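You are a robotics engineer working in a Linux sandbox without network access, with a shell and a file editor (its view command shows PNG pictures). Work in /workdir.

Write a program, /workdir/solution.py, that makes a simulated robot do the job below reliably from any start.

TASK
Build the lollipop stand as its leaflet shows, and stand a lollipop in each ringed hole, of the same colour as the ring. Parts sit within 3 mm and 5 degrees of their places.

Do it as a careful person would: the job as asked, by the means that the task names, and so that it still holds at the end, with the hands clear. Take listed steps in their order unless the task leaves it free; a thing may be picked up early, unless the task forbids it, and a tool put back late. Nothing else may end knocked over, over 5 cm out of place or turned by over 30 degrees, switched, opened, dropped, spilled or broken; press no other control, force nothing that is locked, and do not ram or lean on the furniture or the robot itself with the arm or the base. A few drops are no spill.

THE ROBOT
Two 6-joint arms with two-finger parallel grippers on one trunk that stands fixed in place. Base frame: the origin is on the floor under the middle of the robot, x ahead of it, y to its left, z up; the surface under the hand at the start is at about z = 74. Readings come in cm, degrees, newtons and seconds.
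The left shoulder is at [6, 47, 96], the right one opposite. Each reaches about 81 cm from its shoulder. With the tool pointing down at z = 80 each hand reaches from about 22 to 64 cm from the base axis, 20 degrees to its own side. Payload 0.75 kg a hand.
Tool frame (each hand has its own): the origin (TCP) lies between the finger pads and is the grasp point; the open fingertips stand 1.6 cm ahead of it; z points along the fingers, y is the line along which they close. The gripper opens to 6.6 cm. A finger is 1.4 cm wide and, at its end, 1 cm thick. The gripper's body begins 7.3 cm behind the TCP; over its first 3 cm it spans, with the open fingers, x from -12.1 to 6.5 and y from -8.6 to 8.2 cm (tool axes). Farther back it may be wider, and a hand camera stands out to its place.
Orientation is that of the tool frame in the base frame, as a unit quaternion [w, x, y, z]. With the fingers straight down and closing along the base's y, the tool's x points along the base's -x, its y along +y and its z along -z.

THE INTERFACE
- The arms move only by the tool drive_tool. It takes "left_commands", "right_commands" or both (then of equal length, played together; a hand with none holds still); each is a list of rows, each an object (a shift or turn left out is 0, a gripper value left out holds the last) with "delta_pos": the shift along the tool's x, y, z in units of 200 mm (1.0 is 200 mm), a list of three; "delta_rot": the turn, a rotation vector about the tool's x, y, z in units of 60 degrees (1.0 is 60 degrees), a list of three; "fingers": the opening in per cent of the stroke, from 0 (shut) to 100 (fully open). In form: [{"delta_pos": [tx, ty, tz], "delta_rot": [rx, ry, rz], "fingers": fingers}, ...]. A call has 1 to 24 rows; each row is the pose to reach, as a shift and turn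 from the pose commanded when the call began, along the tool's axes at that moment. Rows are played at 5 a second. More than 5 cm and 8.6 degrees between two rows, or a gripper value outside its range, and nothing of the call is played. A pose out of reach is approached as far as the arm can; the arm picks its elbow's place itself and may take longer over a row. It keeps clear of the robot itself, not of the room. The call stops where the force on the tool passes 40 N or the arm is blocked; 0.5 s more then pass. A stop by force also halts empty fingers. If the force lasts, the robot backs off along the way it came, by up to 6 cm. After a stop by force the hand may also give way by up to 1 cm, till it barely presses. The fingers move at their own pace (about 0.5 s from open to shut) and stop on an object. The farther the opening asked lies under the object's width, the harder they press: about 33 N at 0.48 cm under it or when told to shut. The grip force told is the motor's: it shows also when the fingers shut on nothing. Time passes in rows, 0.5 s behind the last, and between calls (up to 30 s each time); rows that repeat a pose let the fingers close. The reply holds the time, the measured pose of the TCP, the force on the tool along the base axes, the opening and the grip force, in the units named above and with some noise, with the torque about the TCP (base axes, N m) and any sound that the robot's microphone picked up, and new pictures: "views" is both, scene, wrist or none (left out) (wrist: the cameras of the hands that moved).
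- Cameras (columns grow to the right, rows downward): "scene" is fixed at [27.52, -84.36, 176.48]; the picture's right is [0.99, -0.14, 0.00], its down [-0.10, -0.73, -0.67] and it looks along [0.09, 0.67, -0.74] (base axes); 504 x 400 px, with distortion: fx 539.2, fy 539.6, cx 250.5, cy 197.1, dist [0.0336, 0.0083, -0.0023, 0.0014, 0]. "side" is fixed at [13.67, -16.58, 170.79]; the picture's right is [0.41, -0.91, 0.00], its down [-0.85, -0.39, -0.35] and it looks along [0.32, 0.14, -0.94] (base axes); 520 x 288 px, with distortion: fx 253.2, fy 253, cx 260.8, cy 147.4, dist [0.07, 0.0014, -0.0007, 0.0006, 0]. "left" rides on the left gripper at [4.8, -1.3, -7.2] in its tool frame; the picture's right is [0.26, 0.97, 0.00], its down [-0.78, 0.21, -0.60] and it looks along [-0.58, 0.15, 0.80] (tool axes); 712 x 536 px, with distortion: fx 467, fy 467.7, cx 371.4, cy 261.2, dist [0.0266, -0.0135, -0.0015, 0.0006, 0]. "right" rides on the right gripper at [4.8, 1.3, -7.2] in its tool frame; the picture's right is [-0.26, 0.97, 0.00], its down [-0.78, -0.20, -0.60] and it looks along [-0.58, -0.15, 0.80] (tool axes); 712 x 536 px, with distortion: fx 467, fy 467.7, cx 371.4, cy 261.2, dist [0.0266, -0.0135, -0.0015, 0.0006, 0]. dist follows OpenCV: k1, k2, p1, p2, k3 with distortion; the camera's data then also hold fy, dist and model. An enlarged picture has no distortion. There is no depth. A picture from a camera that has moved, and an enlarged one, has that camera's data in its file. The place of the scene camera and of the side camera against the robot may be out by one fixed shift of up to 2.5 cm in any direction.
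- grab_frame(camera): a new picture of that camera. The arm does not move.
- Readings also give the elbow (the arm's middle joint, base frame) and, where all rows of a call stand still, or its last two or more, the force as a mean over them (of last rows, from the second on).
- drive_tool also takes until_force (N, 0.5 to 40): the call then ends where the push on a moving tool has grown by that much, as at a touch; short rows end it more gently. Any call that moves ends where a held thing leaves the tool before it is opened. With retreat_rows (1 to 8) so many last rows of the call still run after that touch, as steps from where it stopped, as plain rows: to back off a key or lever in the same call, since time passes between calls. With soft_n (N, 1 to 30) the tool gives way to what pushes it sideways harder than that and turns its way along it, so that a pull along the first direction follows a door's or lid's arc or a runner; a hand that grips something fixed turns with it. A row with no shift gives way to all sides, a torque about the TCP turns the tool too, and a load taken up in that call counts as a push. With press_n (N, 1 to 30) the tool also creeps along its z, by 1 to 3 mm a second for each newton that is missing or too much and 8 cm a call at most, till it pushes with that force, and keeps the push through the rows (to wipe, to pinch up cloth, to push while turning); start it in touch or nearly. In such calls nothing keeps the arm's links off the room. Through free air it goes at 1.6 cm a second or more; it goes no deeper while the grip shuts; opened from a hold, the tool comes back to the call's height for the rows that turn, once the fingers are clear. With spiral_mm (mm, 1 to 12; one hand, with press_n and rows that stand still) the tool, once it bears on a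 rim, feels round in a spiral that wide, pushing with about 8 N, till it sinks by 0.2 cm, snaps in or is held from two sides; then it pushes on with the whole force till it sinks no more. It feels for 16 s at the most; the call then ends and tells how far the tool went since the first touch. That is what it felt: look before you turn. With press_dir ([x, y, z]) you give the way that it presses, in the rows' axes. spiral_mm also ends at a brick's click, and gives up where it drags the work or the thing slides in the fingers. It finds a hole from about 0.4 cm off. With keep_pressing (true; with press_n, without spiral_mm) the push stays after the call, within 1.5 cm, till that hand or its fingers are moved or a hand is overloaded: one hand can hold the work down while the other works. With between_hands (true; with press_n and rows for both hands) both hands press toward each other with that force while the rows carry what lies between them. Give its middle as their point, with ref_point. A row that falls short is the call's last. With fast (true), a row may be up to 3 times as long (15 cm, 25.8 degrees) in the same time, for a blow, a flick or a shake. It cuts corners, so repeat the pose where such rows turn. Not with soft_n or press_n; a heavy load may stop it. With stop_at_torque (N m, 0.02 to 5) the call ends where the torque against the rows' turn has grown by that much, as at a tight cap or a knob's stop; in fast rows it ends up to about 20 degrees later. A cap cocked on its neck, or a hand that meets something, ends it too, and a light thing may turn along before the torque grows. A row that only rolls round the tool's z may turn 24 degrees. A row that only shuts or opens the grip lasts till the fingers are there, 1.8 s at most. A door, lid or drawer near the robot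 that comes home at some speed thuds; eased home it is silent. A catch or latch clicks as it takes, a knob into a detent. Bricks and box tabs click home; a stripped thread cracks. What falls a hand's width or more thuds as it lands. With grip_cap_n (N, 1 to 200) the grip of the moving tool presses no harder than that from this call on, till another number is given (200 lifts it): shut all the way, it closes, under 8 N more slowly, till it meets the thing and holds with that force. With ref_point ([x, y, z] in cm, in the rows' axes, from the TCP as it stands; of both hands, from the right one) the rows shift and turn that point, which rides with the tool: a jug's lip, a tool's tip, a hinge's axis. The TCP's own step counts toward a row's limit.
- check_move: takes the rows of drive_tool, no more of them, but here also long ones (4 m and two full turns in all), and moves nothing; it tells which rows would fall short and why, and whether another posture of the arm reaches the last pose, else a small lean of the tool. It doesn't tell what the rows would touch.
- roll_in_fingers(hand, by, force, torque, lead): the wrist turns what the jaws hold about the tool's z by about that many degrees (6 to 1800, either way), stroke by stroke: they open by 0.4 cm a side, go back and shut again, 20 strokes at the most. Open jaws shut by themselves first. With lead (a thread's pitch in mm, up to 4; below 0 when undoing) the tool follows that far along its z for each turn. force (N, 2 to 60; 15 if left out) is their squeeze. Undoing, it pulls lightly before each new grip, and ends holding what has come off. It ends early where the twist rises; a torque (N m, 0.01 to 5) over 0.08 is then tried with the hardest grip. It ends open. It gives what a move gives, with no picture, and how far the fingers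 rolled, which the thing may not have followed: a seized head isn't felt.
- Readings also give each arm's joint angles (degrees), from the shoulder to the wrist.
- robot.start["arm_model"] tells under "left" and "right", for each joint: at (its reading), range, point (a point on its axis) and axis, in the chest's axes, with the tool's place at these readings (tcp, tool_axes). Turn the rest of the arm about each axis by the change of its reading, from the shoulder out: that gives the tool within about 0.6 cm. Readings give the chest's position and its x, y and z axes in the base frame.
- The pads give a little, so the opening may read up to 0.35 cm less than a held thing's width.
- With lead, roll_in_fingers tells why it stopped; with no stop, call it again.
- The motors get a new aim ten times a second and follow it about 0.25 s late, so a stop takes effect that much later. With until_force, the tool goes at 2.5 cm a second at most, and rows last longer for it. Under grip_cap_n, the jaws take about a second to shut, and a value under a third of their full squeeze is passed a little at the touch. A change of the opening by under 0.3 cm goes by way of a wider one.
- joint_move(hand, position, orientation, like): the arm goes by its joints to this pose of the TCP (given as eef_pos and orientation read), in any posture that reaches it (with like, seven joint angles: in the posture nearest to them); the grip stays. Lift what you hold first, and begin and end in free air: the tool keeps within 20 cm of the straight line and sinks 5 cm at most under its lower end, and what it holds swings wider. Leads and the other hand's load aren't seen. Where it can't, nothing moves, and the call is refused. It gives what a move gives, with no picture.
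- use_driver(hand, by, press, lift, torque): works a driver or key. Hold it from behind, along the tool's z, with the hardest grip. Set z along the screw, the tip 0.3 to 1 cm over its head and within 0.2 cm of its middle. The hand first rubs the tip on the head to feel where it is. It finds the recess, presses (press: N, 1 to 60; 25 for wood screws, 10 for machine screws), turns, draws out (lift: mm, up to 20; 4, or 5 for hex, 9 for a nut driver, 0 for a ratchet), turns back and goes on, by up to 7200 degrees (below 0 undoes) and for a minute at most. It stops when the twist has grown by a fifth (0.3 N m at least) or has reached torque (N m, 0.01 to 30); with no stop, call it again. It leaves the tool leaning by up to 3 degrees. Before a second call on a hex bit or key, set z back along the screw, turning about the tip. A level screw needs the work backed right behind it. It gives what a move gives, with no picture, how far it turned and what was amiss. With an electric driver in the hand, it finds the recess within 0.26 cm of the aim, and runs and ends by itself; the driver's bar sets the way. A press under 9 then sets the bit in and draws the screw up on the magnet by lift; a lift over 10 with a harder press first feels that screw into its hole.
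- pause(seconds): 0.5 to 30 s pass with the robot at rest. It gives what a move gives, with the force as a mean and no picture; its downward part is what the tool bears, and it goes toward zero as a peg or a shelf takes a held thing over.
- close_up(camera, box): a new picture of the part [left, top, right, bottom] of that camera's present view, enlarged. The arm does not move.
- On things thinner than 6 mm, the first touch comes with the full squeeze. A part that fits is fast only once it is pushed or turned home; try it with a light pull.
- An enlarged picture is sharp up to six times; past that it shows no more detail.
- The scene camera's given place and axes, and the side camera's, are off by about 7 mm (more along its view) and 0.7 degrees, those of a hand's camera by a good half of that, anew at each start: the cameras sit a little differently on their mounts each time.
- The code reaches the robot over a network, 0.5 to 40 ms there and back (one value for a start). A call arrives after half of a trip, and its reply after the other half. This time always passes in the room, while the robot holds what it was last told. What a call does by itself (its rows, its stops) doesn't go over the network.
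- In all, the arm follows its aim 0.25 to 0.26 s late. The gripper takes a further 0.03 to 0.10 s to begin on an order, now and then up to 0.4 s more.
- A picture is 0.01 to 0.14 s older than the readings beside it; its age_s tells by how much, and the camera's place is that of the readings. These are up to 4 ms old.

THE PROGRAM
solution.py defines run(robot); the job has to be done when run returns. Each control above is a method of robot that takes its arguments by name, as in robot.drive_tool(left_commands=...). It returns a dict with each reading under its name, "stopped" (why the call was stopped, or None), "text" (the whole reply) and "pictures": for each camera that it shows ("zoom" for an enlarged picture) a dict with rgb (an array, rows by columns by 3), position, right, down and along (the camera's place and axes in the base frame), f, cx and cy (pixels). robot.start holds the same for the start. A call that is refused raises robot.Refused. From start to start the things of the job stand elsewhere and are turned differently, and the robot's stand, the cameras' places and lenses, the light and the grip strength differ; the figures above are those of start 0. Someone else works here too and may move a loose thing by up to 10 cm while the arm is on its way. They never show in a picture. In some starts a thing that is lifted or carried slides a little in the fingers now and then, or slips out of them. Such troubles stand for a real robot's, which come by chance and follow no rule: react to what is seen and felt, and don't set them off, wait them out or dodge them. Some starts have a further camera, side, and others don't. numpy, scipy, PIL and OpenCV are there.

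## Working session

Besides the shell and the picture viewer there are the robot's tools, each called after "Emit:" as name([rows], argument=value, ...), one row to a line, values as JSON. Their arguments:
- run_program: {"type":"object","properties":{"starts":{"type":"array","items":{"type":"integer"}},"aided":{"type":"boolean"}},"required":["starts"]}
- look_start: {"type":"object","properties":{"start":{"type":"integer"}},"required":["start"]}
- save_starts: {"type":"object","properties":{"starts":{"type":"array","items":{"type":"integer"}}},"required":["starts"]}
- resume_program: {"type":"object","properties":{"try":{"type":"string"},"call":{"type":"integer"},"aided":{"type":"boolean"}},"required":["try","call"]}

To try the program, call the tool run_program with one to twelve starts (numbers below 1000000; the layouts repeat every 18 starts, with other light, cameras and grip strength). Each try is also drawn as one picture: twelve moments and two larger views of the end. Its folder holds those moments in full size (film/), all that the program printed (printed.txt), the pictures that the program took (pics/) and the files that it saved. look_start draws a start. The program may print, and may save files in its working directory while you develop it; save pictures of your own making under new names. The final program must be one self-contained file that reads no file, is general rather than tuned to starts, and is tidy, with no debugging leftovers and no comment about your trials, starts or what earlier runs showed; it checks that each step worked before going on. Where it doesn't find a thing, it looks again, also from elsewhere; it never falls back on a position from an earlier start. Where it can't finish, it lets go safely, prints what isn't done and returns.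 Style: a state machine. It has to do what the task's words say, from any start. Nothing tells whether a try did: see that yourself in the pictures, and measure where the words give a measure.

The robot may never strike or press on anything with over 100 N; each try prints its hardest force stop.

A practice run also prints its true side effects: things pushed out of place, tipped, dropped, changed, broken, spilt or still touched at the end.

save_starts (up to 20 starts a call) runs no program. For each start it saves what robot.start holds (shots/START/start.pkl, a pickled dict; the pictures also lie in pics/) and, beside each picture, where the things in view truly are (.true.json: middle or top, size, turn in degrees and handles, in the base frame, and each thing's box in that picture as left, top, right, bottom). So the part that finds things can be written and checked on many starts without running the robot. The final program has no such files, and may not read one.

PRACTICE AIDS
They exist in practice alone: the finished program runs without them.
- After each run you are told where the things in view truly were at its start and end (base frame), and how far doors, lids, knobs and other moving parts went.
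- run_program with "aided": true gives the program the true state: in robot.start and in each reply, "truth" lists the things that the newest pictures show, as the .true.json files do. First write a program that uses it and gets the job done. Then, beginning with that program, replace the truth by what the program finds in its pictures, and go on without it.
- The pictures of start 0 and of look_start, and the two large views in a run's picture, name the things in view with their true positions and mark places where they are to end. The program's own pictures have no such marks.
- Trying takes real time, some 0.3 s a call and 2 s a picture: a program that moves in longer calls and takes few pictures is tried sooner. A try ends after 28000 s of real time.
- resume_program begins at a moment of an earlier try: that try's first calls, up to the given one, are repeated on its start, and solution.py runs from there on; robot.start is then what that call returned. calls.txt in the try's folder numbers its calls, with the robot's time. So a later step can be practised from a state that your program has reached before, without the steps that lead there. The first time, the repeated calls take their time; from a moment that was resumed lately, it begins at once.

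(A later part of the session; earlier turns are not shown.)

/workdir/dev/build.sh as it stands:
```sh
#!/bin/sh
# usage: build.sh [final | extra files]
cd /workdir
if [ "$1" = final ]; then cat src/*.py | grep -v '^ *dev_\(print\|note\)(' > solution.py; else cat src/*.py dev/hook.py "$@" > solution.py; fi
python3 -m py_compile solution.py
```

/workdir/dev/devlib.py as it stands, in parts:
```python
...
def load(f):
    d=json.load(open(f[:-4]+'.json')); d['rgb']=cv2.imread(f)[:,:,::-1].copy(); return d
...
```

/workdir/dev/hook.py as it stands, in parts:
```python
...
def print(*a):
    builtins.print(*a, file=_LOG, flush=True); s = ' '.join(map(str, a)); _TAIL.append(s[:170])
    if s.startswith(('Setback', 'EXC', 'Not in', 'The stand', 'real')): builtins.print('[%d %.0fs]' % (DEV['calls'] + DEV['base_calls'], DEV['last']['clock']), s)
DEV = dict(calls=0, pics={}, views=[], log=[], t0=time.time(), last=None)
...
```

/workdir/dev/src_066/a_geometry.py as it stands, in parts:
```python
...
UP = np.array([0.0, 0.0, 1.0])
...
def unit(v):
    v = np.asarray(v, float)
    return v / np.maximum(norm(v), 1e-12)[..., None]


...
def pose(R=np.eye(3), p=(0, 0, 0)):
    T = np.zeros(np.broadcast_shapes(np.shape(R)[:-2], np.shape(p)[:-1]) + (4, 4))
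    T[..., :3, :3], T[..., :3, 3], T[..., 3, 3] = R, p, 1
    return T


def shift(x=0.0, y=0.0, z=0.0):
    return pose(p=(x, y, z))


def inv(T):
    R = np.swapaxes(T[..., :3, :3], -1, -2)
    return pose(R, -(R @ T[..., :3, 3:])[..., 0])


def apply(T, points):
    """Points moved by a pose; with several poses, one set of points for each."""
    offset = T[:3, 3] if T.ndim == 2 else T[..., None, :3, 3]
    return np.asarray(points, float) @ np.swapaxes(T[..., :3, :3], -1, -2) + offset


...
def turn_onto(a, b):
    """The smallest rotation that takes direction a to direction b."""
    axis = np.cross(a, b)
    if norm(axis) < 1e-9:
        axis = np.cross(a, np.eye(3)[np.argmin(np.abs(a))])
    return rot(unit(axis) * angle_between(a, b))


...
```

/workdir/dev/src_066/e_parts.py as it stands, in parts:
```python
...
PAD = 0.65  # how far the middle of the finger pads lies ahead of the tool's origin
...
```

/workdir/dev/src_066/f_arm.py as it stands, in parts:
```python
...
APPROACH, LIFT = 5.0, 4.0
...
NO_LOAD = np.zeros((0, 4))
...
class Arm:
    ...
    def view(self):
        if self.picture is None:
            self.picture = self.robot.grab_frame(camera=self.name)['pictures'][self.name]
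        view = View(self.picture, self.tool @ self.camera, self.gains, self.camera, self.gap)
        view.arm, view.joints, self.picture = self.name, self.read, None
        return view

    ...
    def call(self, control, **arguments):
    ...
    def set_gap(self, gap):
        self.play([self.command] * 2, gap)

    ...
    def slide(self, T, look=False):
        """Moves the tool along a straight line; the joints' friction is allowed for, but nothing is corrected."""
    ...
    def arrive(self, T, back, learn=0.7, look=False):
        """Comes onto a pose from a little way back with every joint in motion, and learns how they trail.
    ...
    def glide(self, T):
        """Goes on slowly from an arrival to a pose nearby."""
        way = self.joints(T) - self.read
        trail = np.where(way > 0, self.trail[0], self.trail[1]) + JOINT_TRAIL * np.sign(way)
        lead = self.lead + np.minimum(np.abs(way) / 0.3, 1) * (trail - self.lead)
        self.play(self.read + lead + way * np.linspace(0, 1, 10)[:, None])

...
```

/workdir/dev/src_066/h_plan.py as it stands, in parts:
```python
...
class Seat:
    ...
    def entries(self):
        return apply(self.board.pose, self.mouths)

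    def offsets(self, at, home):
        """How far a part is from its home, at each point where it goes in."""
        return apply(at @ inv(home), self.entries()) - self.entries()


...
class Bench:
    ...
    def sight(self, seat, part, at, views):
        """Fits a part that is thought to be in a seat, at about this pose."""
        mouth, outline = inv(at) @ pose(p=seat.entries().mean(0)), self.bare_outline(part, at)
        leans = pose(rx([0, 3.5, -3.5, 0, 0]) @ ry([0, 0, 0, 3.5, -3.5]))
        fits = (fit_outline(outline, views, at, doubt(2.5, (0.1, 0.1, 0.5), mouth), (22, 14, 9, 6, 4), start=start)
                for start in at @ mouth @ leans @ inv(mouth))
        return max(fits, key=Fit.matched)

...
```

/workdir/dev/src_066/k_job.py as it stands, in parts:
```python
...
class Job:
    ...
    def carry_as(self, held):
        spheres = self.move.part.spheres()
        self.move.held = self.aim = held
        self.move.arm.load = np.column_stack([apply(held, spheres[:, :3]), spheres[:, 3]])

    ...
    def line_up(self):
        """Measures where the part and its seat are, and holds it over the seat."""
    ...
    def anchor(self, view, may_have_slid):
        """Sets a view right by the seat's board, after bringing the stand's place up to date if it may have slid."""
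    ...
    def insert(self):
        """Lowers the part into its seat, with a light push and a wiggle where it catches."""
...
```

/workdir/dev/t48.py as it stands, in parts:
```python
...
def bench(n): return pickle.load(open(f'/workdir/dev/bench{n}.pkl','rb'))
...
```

```bash
cd /workdir; sed -n 156,228p runs/066_start231/log.txt; python3 - <<'E'
import json,glob
f=sorted(glob.glob('/workdir/shots/0/pics/*scene*.true.json'))
print(f); d=json.load(open(f[0])); print(type(d)); 
for t in (d if isinstance(d,list) else d.get('things',d))[:20]: print(t)
E
```

```text
[169 411s] approach ('pink lollipop', 'right', 0.5, 'seat', 'h0')
     fit58 pink lollipop turn [-0.4  0.   0.1] move [-0.56 -1.14  0.12] head 34/48 stick 38/38 tip 0/6
     fit59 pink lollipop turn [ 0.   1.3 -0. ] move [-0.01  0.01  0.12] head 35/48 stick 38/38 tip 4/6
[172 422s] grasp 
     miss [ 0.01 -0.09 -0.04] F [1.4, 0.6, 1.1]
     gap 2.6
     fit60 pink lollipop turn [0.6 0.5 0. ] move [-0.01 -0.    0.  ] head 23/30 stick 32/32 tip 6/6
[175 427s] carry 
[177 437s] line_up 
     fit61 pink lollipop turn [-0.3  0.1 -0. ] move [ 0.04  0.02 -0.01] head 21/28 stick 31/32 tip 6/6
     fit62 shelf turn [-0.  -0.   0.1] move [ 0.02 -0.05  0.04] pink 33/36 rim 12/13
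     tip at [-0.02 -0.76  0.  ] beside [ 0.  -0.9 -0. ] pitch 72.6 [0.03 0.02 0.64]
     hover off [-0.02 -0.02  1.95] turn [ 0.1 -0.2 -0.2] F [0.2, 0.2, 1.6] dq [-0.38  0.51  0.15  0.19 -0.25 -0.39] gap 2.5
[179 442s] insert 
     entry off [0.1  0.01 1.09] turn [-0.1  0.1  0.3] F [0.0, 0.9, 0.9] dq [-0.15  0.66  0.22  0.29  0.29 -0.  ] gap 2.5
     half off [ 0.12 -0.    0.74] turn [-0.1  0.1  0.3] F [-0.5, 1.2, 1.2] dq [-0.11  0.55  0.2   0.43  0.3  -0.17] gap 2.5
     push 0 off [ 0.11 -0.03  0.34] turn [-0.1  0.1  0.3] F [0.1, 1.2, 1.5] dq [-0.1   0.71  0.14  0.37  0.34 -0.06] gap 2.5
     fit63 pink lollipop turn [ 0. -0.  0.] move [0. 0. 0.] 
[183 447s] release 
[186 452s] check 
     fit64 shelf turn [ 0. -0. -0.] move [-0.   -0.    0.07] blue 12/13 pink 32/32 rim 18/18
     fit65 pink lollipop turn [ 1.  -0.2  0. ] move [0.02 0.1  0.19] head 39/48 stick 24/30
     home? pink lollipop [-0.   -0.    0.19] 1.0228021586546452
[186 452s] choose 
[186 452s] approach ('blue lollipop', 'right', 0.5, 'seat', 'h0')
     fit66 blue lollipop turn [-0.2  0.  -0.1] move [-0.01 -0.06  0.03] head 31/48 stick 38/38 tip 6/6
     fit67 blue lollipop turn [0.1 0.6 0. ] move [ 0.04  0.02 -0.03] head 32/48 stick 38/38 tip 6/6
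[188 458s] grasp 
     miss [ 0.02 -0.14  0.1 ] F [-1.5, -2.7, 1.7]
     gap 2.63
     fit68 blue lollipop turn [-0.2  0.2  0. ] move [-0.07  0.02 -0.08] head 23/30 stick 27/32 tip 6/6
[191 463s] carry 
[193 470s] line_up 
     fit69 blue lollipop turn [ 0.1 -1.5  0. ] move [-0.11 -0.04  0.31] head 20/31 stick 31/32 tip 6/6
     fit70 shelf turn [ 0.  -0.   0.1] move [0.03 0.04 0.  ] blue 33/36 rim 13/13
     tip at [-0.04 -0.88  0.  ] beside [ 0.01 -0.9   0.  ] pitch 74.0 [-0.18 -0.02  0.88]
     hover off [-0.07  0.09  2.18] turn [0.5 0.2 0.4] F [-0.6, -0.4, 1.2] dq [-0.27  0.9  -0.03  0.14  0.39 -0.2 ] gap 2.63
[195 474s] insert 
     entry off [ 0.03 -0.    1.  ] turn [ 0.1 -0.1  0.1] F [-0.2, 0.8, 1.5] dq [-0.24  0.74 -0.12  0.51  0.26 -0.57] gap 2.63
     half off [ 0.03 -0.02  0.82] turn [0.2 0.  0. ] F [0.1, 0.2, 1.6] dq [-0.2   0.89 -0.03  0.17  0.36 -0.27] gap 2.63
     push 0 off [ 0.03 -0.01  0.35] turn [ 0.3 -0.1  0.1] F [-0.2, 0.5, 1.7] dq [-0.2   0.93 -0.16  0.4   0.39 -0.54] gap 2.63
     fit71 blue lollipop turn [ 0. -0. -0.] move [0. 0. 0.] 
[199 480s] release 
[202 485s] check 
     fit72 shelf turn [ 0. -0. -0.] move [-0.03 -0.03  0.03] blue 32/32 purple 13/13 rim 15/15
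     fit73 blue lollipop turn [ 1.6 -2.4 -0. ] move [0.29 0.19 0.03] head 36/48 stick 25/30
     home? blue lollipop [0.03 0.02 0.04] 2.917612061863687
[202 485s] choose 
[202 485s] approach ('purple lollipop', 'left', 0.6, 'seat', 'h0')
     fit74 purple lollipop turn [0.  0.  0.1] move [-0.05  0.05  0.01] head 37/48 stick 38/38 tip 6/6
     fit75 purple lollipop turn [ 0.1  0.5 -0. ] move [ 0.02 -0.   -0.02] head 37/48 stick 38/38 tip 6/6
[206 498s] grasp 
     miss [ 0.04 -0.01 -0.06] F [1.6, -0.9, 0.6]
     gap 2.61
     fit76 purple lollipop turn [ 0.1  0.7 -0. ] move [ 0.02 -0.01 -0.27] head 23/31 stick 32/34 tip 6/6
[210 505s] carry 
[212 515s] line_up 
     fit77 purple lollipop turn [-0.2 -1.4 -0. ] move [-0.07  0.04  0.26] head 20/34 stick 36/36 tip 6/6
     fit78 shelf turn [ 0.  -0.  -0.2] move [-0.04 -0.    0.02] purple 32/36 rim 14/15
     tip at [-0.02  0.89  0.  ] beside [0.15 0.89 0.  ] pitch 77.3 [-0.05  0.03  0.64]
     hover off [-0.05 -0.04  1.88] turn [-0.   0.1 -0.2] F [0.4, -0.5, 1.1] dq [ 0.35  0.83  0.26  0.06 -0.03  0.05] gap 2.61
[214 520s] insert 
     entry off [0.05 0.02 1.02] turn [-0.1  0.   0.1] F [0.2, 0.8, 0.7] dq [ 0.29  0.81  0.35  0.11 -0.05  0.06] gap 2.61
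     half off [0.06 0.09 0.69] turn [0.1 0.2 0. ] F [-0.3, -0.3, 1.5] dq [ 0.23  0.85  0.27  0.24  0.06 -0.15] gap 2.61
     push 0 off [0.05 0.05 0.3 ] turn [-0.   0.2 -0. ] F [0.1, -0.7, 0.6] dq [ 0.24  0.97  0.21  0.21  0.14 -0.11] gap 2.61
     fit79 purple lollipop turn [ 0. -0. -0.] move [0. 0. 0.] 
[218 525s] release 
[221 530s] check 
     fit80 shelf turn [-0. -0.  0.] move [-0.    0.    0.05] blue 12/12 purple 32/32 rim 17/18
     fit81 purple lollipop turn [-0.3  2.5  0. ] move [-0.3   0.06 -0.01] head 34/48 stick 23/30
     home? purple lollipop [-0.03  0.04 -0.01] 2.5556905692485405
[221 530s] choose 
[221 530s] approach ('orange lollipop', 'left', 2.4, 'seat', 'h0')
['/workdir/shots/0/pics/000_scene.true.json']
<class 'dict'>
{'name': 'stand post', 'centre': [49.1, -21.3, 79.5], 'size': [2.0, 2.0, 10.0], 'yaw': -83.0, 'tilt': 0, 'foot_top_z': [74.5, 84.5], 'box': [308, 258, 320, 287]}
{'name': 'stand post', 'centre': [49.9, -28.3, 79.5], 'size': [2.0, 2.0, 10.0], 'yaw': -83.0, 'tilt': 0, 'foot_top_z': [74.5, 84.5], 'box': [319, 286, 332, 314]}
{'name': 'stand shelf', 'centre': [37.3, -27.2, 74.9], 'size': [20.4, 4.8, 1.8], 'yaw': -76.0, 'tilt': 0, 'foot_top_z': [74.0, 75.8], 'box': [236, 273, 294, 365]}
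{'name': 'lollipop sign', 'centre': [58.7, -23.7, 80.7], 'size': [14.0, 0.3, 12.3], 'yaw': -83.0, 'tilt': 2, 'foot_top_z': [74.6, 86.9], 'box': [346, 231, 382, 315]}
{'name': 'purple lollipop', 'centre': [50.0, 28.0, 74.9], 'size': [2.7, 2.6, 8.8], 'yaw': -96.0, 'tilt': 81, 'foot_top_z': [72.9, 76.8], 'box': [264, 132, 294, 142]}
{'name': 'blue lollipop', 'centre': [36.4, 24.6, 74.9], 'size': [2.7, 2.6, 8.8], 'yaw': -91.0, 'tilt': 81, 'foot_top_z': [72.9, 76.8], 'box': [216, 146, 232, 156]}
{'name': 'pink lollipop', 'centre': [66.7, 29.2, 74.9], 'size': [2.7, 2.6, 8.8], 'yaw': -139.0, 'tilt': 81, 'foot_top_z': [72.9, 76.8], 'box': [323, 119, 349, 138]}
{'name': 'red lollipop', 'centre': [37.8, 27.6, 74.9], 'size': [2.7, 2.6, 8.8], 'yaw': 121.0, 'tilt': 81, 'foot_top_z': [72.9, 76.8], 'box': [227, 133, 249, 150]}
{'name': 'yellow lollipop', 'centre': [66.1, 21.8, 74.9], 'size': [2.7, 2.6, 8.8], 'yaw': -108.0, 'tilt': 81, 'foot_top_z': [72.9, 76.8], 'box': [324, 139, 345, 150]}
{'name': 'green lollipop', 'centre': [54.9, 34.6, 74.9], 'size': [2.7, 2.6, 8.8], 'yaw': -76.0, 'tilt': 81, 'foot_top_z': [72.5, 77.2], 'box': [277, 115, 307, 125]}
{'name': 'orange lollipop', 'centre': [31.9, 11.4, 74.9], 'size': [2.7, 2.6, 8.8], 'yaw': 176.0, 'tilt': 81, 'foot_top_z': [72.9, 76.8], 'box': [214, 172, 225, 202]}
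{'name': 'brown lollipop', 'centre': [43.4, 14.7, 78.8], 'size': [2.7, 2.6, 8.8], 'yaw': -129.0, 'tilt': 2, 'foot_top_z': [74.3, 83.3], 'box': [257, 149, 268, 172]}
{'name': 'lollipop holder', 'centre': [46.8, 18.0, 75.0], 'size': [11.2, 24.0, 2.0], 'yaw': -90.0, 'tilt': 0, 'foot_top_z': [74.0, 76.0], 'box': [227, 143, 322, 186]}
{'name': 'stand base', 'centre': [46.8, -3.5, 75.3], 'size': [22.0, 12.0, 2.6], 'yaw': -90.0, 'tilt': 0, 'foot_top_z': [74.0, 76.6], 'box': [256, 185, 323, 265]}
{'name': 'folded orange t-shirt', 'centre': [47.0, 44.5, 77.1], 'size': [18.9, 22.9, 2.1], 'yaw': -89.0, 'tilt': 0, 'foot_top_z': [75.8, 78.3], 'box': [219, 76, 297, 120]}
{'name': 'folded orange t-shirt', 'centre': [47.3, 44.9, 75.0], 'size': [18.9, 22.9, 2.1], 'yaw': -91.0, 'tilt': 0, 'foot_top_z': [73.8, 76.2], 'box': [223, 86, 298, 123]}
```

```bash
cd /workdir; sed -n '/def sight(/,/def lean/p' src/h_plan.py src/g_finding.py | head -60; cat > dev/up1.py <<'E'

def _truth(job, what):
    r = job.move.arm.robot.grab_frame(camera='scene')
    T = {t['name']: t for t in DEV['truth']}
    t = T.get(job.move.part.name)
    c = np.array(t['centre']) - job.move.seat.entries()[0] if t else None
    builtins.print('   ', what, None if t is None else (t['tilt'], c.round(2)), end='; ')
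    return t

def dev_fix(job):
    m = job.move; a = m.arm; part = m.part; held0 = m.held
    for drop, mode in VARIANTS:
        part.drop = drop
        job.tries = 0
        job.line_up(); job.tries = 0
        nxt = job.insert()
        if nxt.__name__ != 'release':
            builtins.print('not in'); continue
        builtins.print('drop', drop, mode, 'off', job.offsets().ravel(), end=' ')
        _truth(job, 'held')
        a.load = NO_LOAD
        if mode == 'slow':
            for g in (2.5, 2.85, 3.2):
                a.set_gap(g)
        a.set_gap(m.hold.release)
        _truth(job, 'open')
        tool = a.tool
        a.glide(tool @ shift(z=-2)); a.slide(tool @ shift(z=-APPROACH), look=True)
        views = [a.view()]
        t = _truth(job, 'away')
        a.call(a.robot.pause, seconds=10)
        t = _truth(job, 'later'); builtins.print()
        with contextlib.suppress(Setback):
            job.anchor(views[0], False)
        fit = job.bench.sight(m.seat, part, m.goal, views)
        head = fit.pose[:3, 3].copy(); head[2] = m.goal[2, 3]
        tool = pose(p=head - m.goal[:3, 3]) @ m.goal @ inv(pose(held0[:3, :3], PAD * UP))
        a.set_gap(4.3)
        a.arrive(tool, -2.5 * tool[:3, 2]); a.set_gap(0)
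        job.carry_as(inv(a.tool) @ pose(turn_onto(UP, unit(head - apply(m.goal, -7.5 * UP))) @ m.goal[:3, :3], head))
        m.held[1, 3] = 0
        a.slide(shift(z=3) @ a.tool)
    job.line_up = lambda: None
    job.finish = lambda: None
E
cat > dev/upv.py <<'E'
VARIANTS = [(0.3, ''), (0.3, ''), (0.1, ''), (0.1, ''), (0, ''), (0, ''), (-0.1, ''), (-0.1, ''), (0.3, 'slow'), (0.3, 'slow'), (0, 'slow'), (0, 'slow')]
E
python3 dev/resume.py 066_start231:177:line_up dev/up1.py dev/upv.py
```

```text
    def sight(self, seat, part, at, views):
        """Fits a part that is thought to be in a seat, at about this pose."""
        mouth, outline = inv(at) @ pose(p=seat.entries().mean(0)), self.bare_outline(part, at)
        leans = pose(rx([0, 3.5, -3.5, 0, 0]) @ ry([0, 0, 0, 3.5, -3.5]))
        fits = (fit_outline(outline, views, at, doubt(2.5, (0.1, 0.1, 0.5), mouth), (22, 14, 9, 6, 4), start=start)
                for start in at @ mouth @ leans @ inv(mouth))
        return max(fits, key=Fit.matched)

    def is_home(self, seat, part, fit, most_rise=0.4):
        """Whether a fit shows the part upright and all the way down in its seat."""
        home = self.home(seat) @ part.turns
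        home = home[np.argmin(norm(rotvec((inv(home) @ fit.pose)[:, :3, :3])))]
        offsets, tilt = seat.offsets(fit.pose, home), angle_between(fit.pose[:3, 2], home[:3, 2])
        dev_print('     home?', seat.name, offsets.ravel(), tilt)
        return part.is_seen(fit) and tilt < 8 and norm(offsets[:, :2]).max() < 0.8 and offsets[:, 2].max() < most_rise

    def check_seats(self, views):
        """Checks the seated parts that bear nothing else, from the top down; one that is amiss counts as loose."""
        for seat in reversed(self.seats):
            part = seat.part
            bearing = self.posts * (not self.is_loose(self.shelf)) + [other.board for other in self.seats if other.part]
            if part and part not in bearing:
                part.pose = self.home(seat)
                fit = self.sight(seat, part, part.pose, views)
                if fit.seen() >= part.telling and not self.is_home(seat, part, fit):
                    part.pose, seat.part = fit.pose if part.is_seen(fit) else None, None

    def lean(self, views):
resumes at 066_start231 (177, 'line_up')
```

Emit:
resume_program(try="066_start231", call=177, aided=true)

```text
start 231: the program ran to its end; ended at 872 s after 248 calls; force stops 0; side effects: lo pink is still touched; picture: runs/067_start231/film.png
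truly, at the start (base frame, cm): stand post middle [43.8, -29.1, 79.5], turned -82.0 degrees; stand post middle [44.8, -36.1, 79.5], turned -82.0 degrees; stand shelf middle [34.1, -18.8, 74.9], turned 77.0 degrees; lollipop sign middle [53.5, -31.3, 80.7], turned -82.0 degrees; purple lollipop middle [52.9, 22.9, 74.9], turned 115.0 degrees; blue lollipop middle [33.2, 0.9, 74.9], turned -27.0 degrees; pink lollipop middle [34.8, 22.6, 74.9], turned -105.0 degrees; red lollipop middle [41.3, 23.3, 74.9], turned 76.0 degrees; yellow lollipop middle [58.3, -12.0, 74.9], turned 144.0 degrees; green lollipop middle [65.3, 17.8, 74.9], turned 142.0 degrees; orange lollipop middle [30.7, 20.6, 74.9], turned -93.0 degrees; brown lollipop middle [43.4, 9.7, 78.8], turned -129.0 degrees; lollipop holder middle [46.8, 13.0, 75.0], turned -90.0 degrees; stand base middle [46.8, -8.5, 75.3], turned -90.0 degrees; folded orange t-shirt middle [47.0, 39.5, 77.1], turned -89.0 degrees; folded orange t-shirt middle [47.3, 39.9, 75.0], turned -91.0 degrees
truly, at the end (base frame, cm): stand post middle [50.3, 0.1, 80.1], turned 15.0 degrees; stand post middle [50.3, -17.1, 80.1], turned -53.0 degrees; stand shelf middle [50.3, -8.6, 84.5], turned -90.0 degrees; lollipop sign middle [51.5, -8.5, 90.1], turned -90.0 degrees; purple lollipop middle [52.9, 22.9, 74.9], turned 115.0 degrees; blue lollipop middle [33.2, 0.9, 74.9], turned -27.0 degrees; pink lollipop middle [49.5, -13.5, 91.0], turned 73.0 degrees; red lollipop middle [41.3, 23.3, 74.9], turned 76.0 degrees; yellow lollipop middle [34.4, -34.0, 74.9], turned 72.0 degrees; green lollipop middle [62.0, 26.6, 74.9], turned 177.0 degrees; orange lollipop middle [30.7, 20.4, 74.9], turned -94.0 degrees; stand base middle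 [46.8, -8.5, 75.3], turned -90.0 degrees; parts holder middle [48.3, -32.1, 75.0], turned -82.0 degrees; brown lollipop middle [43.4, 9.7, 78.8], turned -129.0 degrees; lollipop leaflet middle [73.2, -8.5, 87.3], turned -90.0 degrees; folded orange t-shirt middle [47.0, 39.5, 77.1], turned -89.0 degrees
  3.14]));     open (3, array([ 0.34, -0.07,  2.94]));     away (3, array([ 0.34, -0.07,  2.94]));     later (3, array([ 0.34, -0.07,  2.94])); 
drop 0.3  off [0.05 0.03 0.16]     held (1, array([ 0.21, -0.07,  2.94]));     open (3, array([0.31, 0.03, 2.94]));     away (3, array([0.31, 0.03, 2.94]));     later (3, array([0.31, 0.03, 2.94])); 
drop 0.1  off [ 0.08 -0.13  0.21]     held (1, array([ 0.23, -0.17,  2.94]));     open (4, array([-0.07,  0.03,  2.94]));     away (4, array([-0.07,  0.03,  2.94]));     later (4, array([-0.07,  0.03,  2.94])); 
drop 0.1  off [ 0.06 -0.03  0.13]     held (1, array([ 0.2 , -0.17,  2.94]));     open (4, array([0.2 , 0.13, 2.94]));     away (5, array([-0.2 ,  0.13,  2.94]));     later (5, array([-0.2 ,  0.13,  2.94])); 
drop 0  off [ 0.22 -0.26  0.14]     held (1, array([ 0.33, -0.37,  3.04]));     open (3, array([ 0.33, -0.17,  2.94]));     away (3, array([ 0.33, -0.17,  2.94]));     later (3, array([ 0.33, -0.17,  2.94])); 
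drop 0  off [ 0.04 -0.14  0.12]     held (1, array([ 0.19, -0.17,  2.94]));     open (3, array([0.09, 0.03, 2.94]));     away (5, array([-0.11,  0.03,  2.94]));     later (5, array([-0.11,  0.03,  2.94])); 
drop -0.1  off [ 0.11 -0.11  0.08]     held (1, array([ 0.19, -0.21,  2.94]));     open (3, array([0.09, 0.09, 2.94]));     away (5, array([-0.21, -0.01,  2.94]));     later (5, array([-0.21, -0.01,  2.94])); 
drop -0.1  off [ 0.14 -0.01  0.09]     held (0, array([ 0.29, -0.1 ,  2.94]));     open (6, array([-0.21, -0.1 ,  2.94]));     away (6, array([-0.21, -0.1 ,  2.94]));     later (6, array([-0.21, -0.1 ,  2.94])); 
drop 0.3 slow off [-0.06 -0.06  0.17]     held (1, array([ 0.18, -0.13,  2.94]));     open (4, array([-0.12, -0.03,  2.94]));     away (4, array([-0.12, -0.03,  2.94]));     later (4, array([-0.12, -0.03,  2.94])); 
drop 0.3 slow off [ 0.01 -0.03  0.21]     held (1, array([ 0.19, -0.11,  3.04]));     open (4, array([0.29, 0.09, 2.94]));     away (5, array([-0.01,  0.19,  2.94]));     later (5, array([-0.01,  0.19,  2.94])); 
drop 0 slow off [ 0.07 -0.08  0.13]     held (1, array([ 0.2 , -0.14,  2.94]));     open (4, array([0.3 , 0.16, 2.94]));     away (5, array([-0.2 ,  0.06,  2.94]));     later (5, array([-0.2 ,  0.06,  2.94])); 
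drop 0 slow off [ 0.08 -0.01  0.08]     held (0, array([ 0.2 , -0.12,  2.94]));     open (0, array([ 0.1 , -0.12,  2.94]));     away (0, array([ 0.1 , -0.12,  2.94]));     later (0, array([ 0.1 , -0.12,  2.94])); 
filled 4
[425 872s] real 676 s, cpu 8 s
```

```bash
cd /workdir; ls runs | sed 's/_start.*//' | uniq -c | tr '\n' ' '; echo; for r in runs/03[6-9]_* runs/04[0-6]_*; do if grep -q ">>" $r/log.txt 2>/dev/null; then echo $r; grep ">>" $r/log.txt | cut -c1-150 | head -8; fi; done | head -120
```

```text
      1 002       1 003       1 004       2 005       1 006       1 007       1 008       1 009       2 010       8 011       2 012       1 013       1 014       1 015       1 016       1 017       4 018       9 019       4 020       4 021       6 022       1 023       1 024       6 025       1 026       1 027       1 028       8 029       2 030       6 031      10 032       8 033       1 034       1 035       1 036       1 037       1 038       1 039       1 040       1 041       8 042       1 043       8 044      10 045       1 046      12 047       1 048       1 049       8 050       6 051       8 052      10 053      10 054       1 055       1 056       1 057      10 058      10 059       1 060       1 062       1 063       1 064      10 065      10 066       1 067 
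runs/036_start145
>> tool [[ 0.29 -0.05  0.96]
>> 0 off [-0.09  0.03  0.17] held ( 0.02 -0.06  0.05| 0.3 -0.7) g 2.80 (-0.05 -0.06  0.00|-0.3 -0.6) open ( 0.33  0.38  0.02| 2.7  3.0) away ( 0.30  0
>> 1 off [ 0.02 -0.02  0.08] held (-0.00  0.02  0.01| 0.0  0.0) g 2.78 (-0.05  0.04  0.03|-0.5  0.2) open ( 0.09  0.31  0.01| 0.7  2.3) away ( 0.05  0
>> 2 off [0.02 0.04 0.07] held (-0.01 -0.02 -0.00| 0.0 -0.5) cap 2.69 ( 0.05  0.03  0.02| 0.2 -0.1) g 2.80 ( 0.29  0.08  0.03| 2.1  0.4) open ( 0.32  
>> 3 off [ 0.   -0.01  0.34] held ( 0.01 -0.00  0.28| 0.1 -0.2) cap 2.71 ( 0.04  0.08  0.00| 0.3  0.3) g 2.69 ( 0.35  0.06  0.03| 2.6  0.4) open ( 0.4
>> 4 off [0.06 0.01 0.29] held ( 0.09  0.03  0.20| 0.4 -0.0) g 2.77 ( 0.04  0.03 -0.01| 0.2  0.0) open ( 0.06  0.19  0.02| 0.2  1.4) away ( 0.05  0.20
>> 5 off [ 0.06 -0.02  0.12] held ( 0.06  0.03  0.04| 0.3 -0.1) g 2.80 ( 0.02  0.11  0.02|-0.2  0.7) open ( 0.01 -0.41  0.01|-0.2 -3.4) away ( 0.14  0
>> 6 off [ 0.08 -0.03  0.12] held ( 0.05 -0.07  0.00| 0.2 -0.4) cap 2.68 ( 0.05 -0.05  0.02| 0.1 -0.3) g 2.70 ( 0.18 -0.03  0.01| 1.1 -0.3) open ( 0.1
runs/037_start145
>> tool [[ 0.29 -0.05  0.96]
>> 0 off [-0.13  0.04  0.11] held ( 0.07 -0.02  0.00| 0.5 -0.4) open ( 0.55  0.17  0.01| 4.4  1.3) dev slide -0.36/-0.19 -0.30/-0.65 -0.23/-1.03 -0.29
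>> 1 off [-0.06  0.03  0.13] held ( 0.06  0.02  0.03| 0.7 -0.1) open ( 0.10  0.29  0.03| 0.7  2.2) dev glide -0.07/-0.50 -0.05/-0.79 -0.07/-1.18 -0.04
>> 2 off [ 0.07 -0.01  0.1 ] held ( 0.07 -0.05 -0.01| 0.1 -0.4) open (-0.05 -0.46 -0.01|-0.8 -3.7) dev flip -0.32/-0.15 -0.28/-0.51 -0.34/-0.87 -0.23/
>> 3 off [0.02 0.08 0.09] held ( 0.04  0.04  0.02| 0.1  0.1) open ( 0.32  0.20  0.01| 2.4  1.5) dev loop -0.38/-0.02 -0.10/-0.55 0.02/-1.13 -0.01/-1.5
>> 4 off [ 0.   -0.02  0.11] held ( 0.04  0.01 -0.01| 0.4 -0.1) open ( 0.32 -0.08  0.01| 2.5 -0.7) dev slide -0.25/-0.15 -0.25/-0.59 -0.19/-0.95 -0.24
>> 5 off [-0.04  0.05  0.13] held ( 0.06  0.01  0.01| 0.7 -0.3) open (-0.26  0.24  0.01|-2.2  1.9) dev glide 0.13/-0.38 -0.00/-0.75 0.03/-1.22 0.01/-1
>> 6 off [0.02 0.13 0.13] held ( 0.01  0.05  0.07| 0.1 -0.0) open ( 0.08  0.61 -0.02| 0.7  5.1) dev flip -0.30/-0.14 -0.23/-0.48 -0.23/-0.94 -0.21/-1.
runs/038_start145
>> 0 u [-0.98  0.19] 1.5 0.25 0 off [-0.27  0.1   0.1 ] held (-0.10 -0.02  0.01|-0.9 -0.5) cage (-0.53  0.05 -0.11|-4.3  0.2) away (-0.66  0.12 -0.00|
>> 1 u [0.19 0.98] 1.5 0.25 0 off [0.02 0.17 0.1 ] held ( 0.09  0.18 -0.00| 1.0  1.0) cage ( 0.20  0.36  0.02| 1.5  2.9) away ( 0.18  0.37  0.03| 1.3 
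>> 2 u [-0.19 -0.98] 1.5 0.25 0 off [ 0.15 -0.1   0.09] held ( 0.02 -0.21  0.01|-0.2 -1.4) cage ( 0.00 -0.32  0.02|-0.3 -2.5) away ( 0.00 -0.42  0.02|
>> 3 u [ 0.98 -0.19] 1.5 0.25 0 off [ 0.27 -0.09  0.4 ] held ( 0.24 -0.05  0.33| 1.8 -0.1) cage ( 0.53 -0.13  0.03| 4.1 -1.0) away ( 0.53 -0.22 -0.00|
>> 4 u [-0.98  0.19] 1.5 0.25 0 off [-0.09  0.07  0.13] held (-0.16  0.02  0.04|-1.3 -0.1) cage ( 0.26 -0.06  0.04| 1.7 -0.6) away ( 0.29 -0.14  0.01|
>> 5 u [0.19 0.98] 1.5 0.25 0 off [-0.01  0.15  0.12] held ( 0.08  0.17  0.01| 0.5  1.1) cage ( 0.22  0.32 -0.00| 1.7  2.7) away ( 0.23  0.42  0.01| 1
>> 6 u [-0.19 -0.98] 1.5 0.25 0 off [ 0.13 -0.16  0.09] held ( 0.04 -0.23  0.00|-0.1 -1.7) cage (-0.22 -0.44 -0.00|-2.1 -3.7) away (-0.34 -0.55 -0.01|
runs/039_start145
>> 0 0.3 0.5 0.3 cage ( 0.02  0.06  0.00| 0.4) -0.01 ( 0.34  0.42  0.00| 4.3) 0.20 ( 0.41 -0.21  0.01| 3.6) away ( 0.41 -0.18  0.02| 3.5)
>> 1 0.15 0.5 0.3 cage (-0.00  0.03  0.02| 0.2) -0.09 ( 0.13  0.40  0.00| 3.4) 0.01 ( 0.26 -0.37  0.01| 3.5) away ( 0.25 -0.40  0.00| 3.7)
>> 2 0.3 0.5 0.3 cage ( 0.09  0.15  0.02| 1.2) 0.09 ( 0.15  0.58 -0.01| 5.0) -0.02 (-0.08 -0.31  0.02| 2.5) away (-0.07 -0.34  0.01| 2.6)
>> 3 0.15 0.5 0.3 cage ( 0.04  0.21  0.00| 1.5) -0.11 (-0.03  0.43  0.00| 3.6) 0.08 (-0.05 -0.24 -0.00| 1.7) away (-0.07 -0.25  0.03| 1.9)
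>> 4 0.3 0.5 0.3 cage (-0.51  0.07 -0.09| 4.3) -0.21 (-0.37  0.34 -0.14| 3.9) -0.02 (-0.54 -0.26 -0.12| 5.0) away (-0.65 -0.20 -0.01| 5.8)
runs/040_start145
>>   lean 4.3 (-0.08 0.65|5.0) (0.27 -0.46|5.4) (0.33 0.02|3.7) (-0.11 0.29|1.8) (0.29 0.10|3.3) (0.20 -0.01|2.1) (0.24 0.37|4.0)
>>   lean -1.4 (-0.15 0.63|4.9) (0.21 -0.46|5.3) (0.34 0.04|3.7) (-0.13 0.26|1.5) (0.29 0.08|3.1) (0.20 -0.03|1.8) (0.24 0.36|3.9)
runs/041_start145
>>   lean 4.5 (0.00 0.59|5.0) (0.38 -0.51|5.9) (0.42 -0.03|4.2) (-0.03 0.22|1.7) (0.37 0.04|3.5) (0.28 -0.06|3.2) (0.34 0.33|4.1)
>>   lean -1.7 (-0.13 0.66|5.3) (0.22 -0.46|5.2) (0.35 0.04|3.8) (-0.14 0.29|1.9) (0.28 0.10|3.1) (0.19 -0.01|1.8) (0.23 0.38|3.8)
>>   lean -3.0 (0.33 -0.29|4.8) (-0.14 0.08|0.1) (0.29 0.52|5.1) (-0.08 0.28|1.7) (0.33 0.10|3.5) (0.23 -0.02|2.2) (0.23 0.38|3.8)
>>   lean 1.3 (0.34 -0.28|4.6) (-0.16 0.11|0.3) (0.30 0.52|5.3) (-0.10 0.31|1.9) (0.32 0.11|3.2) (0.20 -0.01|1.7) (0.21 0.39|3.9)
>>   lean 1.4 (0.31 -0.29|4.1) (0.49 0.13|4.7) (0.37 0.54|5.6) (-0.10 0.27|1.9) (0.30 0.11|3.6) (0.17 0.00|1.6) (0.16 0.41|3.7)
>>   lean 2.2 (0.32 -0.52|5.7) (0.41 -0.43|5.6) (0.41 0.50|5.8) (0.09 0.29|2.6) (0.45 0.06|4.6) (0.31 -0.06|2.8) (0.29 0.34|4.0)
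>>   lean 4.1 (0.39 -0.26|4.4) (0.42 -0.46|5.7) (0.53 0.44|6.0) (0.06 0.29|2.6) (0.44 0.05|4.3) (0.31 -0.07|2.8) (0.28 0.35|3.8)
>>   lean -1.1 (0.31 -0.22|3.9) (0.36 -0.41|5.4) (0.48 0.50|6.3) (0.02 0.33|2.3) (0.40 0.08|4.1) (0.28 -0.04|2.3) (0.27 0.37|3.9)
```

View /workdir/start0/pics/000_scene.png

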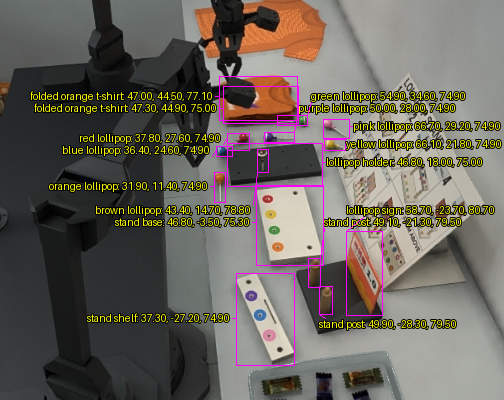

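```bash
cd /workdir; dev/build.sh final; awk 'length>120' solution.py; grep -n "dev_\|DEV" solution.py; wc solution.py; cp solution.py dev/final_068.py; python3 -m pyflakes solution.py 2>&1 | head; sed -n 1,30p solution.py
```

```text
  2494  15213 124748 solution.py
python3.13: No module named pyflakes
"""Builds the lollipop stand and stands a lollipop in each ringed hole.

The hand cameras first view the stand's base from many postures, which calibrates the arms, and then map the
table. Posts, shelf, sign and lollipops go in one by one in the leaflet's order. Each is looked at before it is
taken, measured in the hand, lined up with its seat by sight and checked once it is let go.

Lengths are in cm, angles in degrees, and a pose is a 4 x 4 matrix.
"""
import contextlib
import copy
import itertools
import math
from dataclasses import dataclass, field

import cv2
import numpy as np
from scipy.optimize import least_squares
from scipy.spatial.distance import cdist
from scipy.spatial.transform import Rotation


# ---------------------------------------------------------------- geometry

UP = np.array([0.0, 0.0, 1.0])


def norm(v):
    return np.linalg.norm(v, axis=-1)
```

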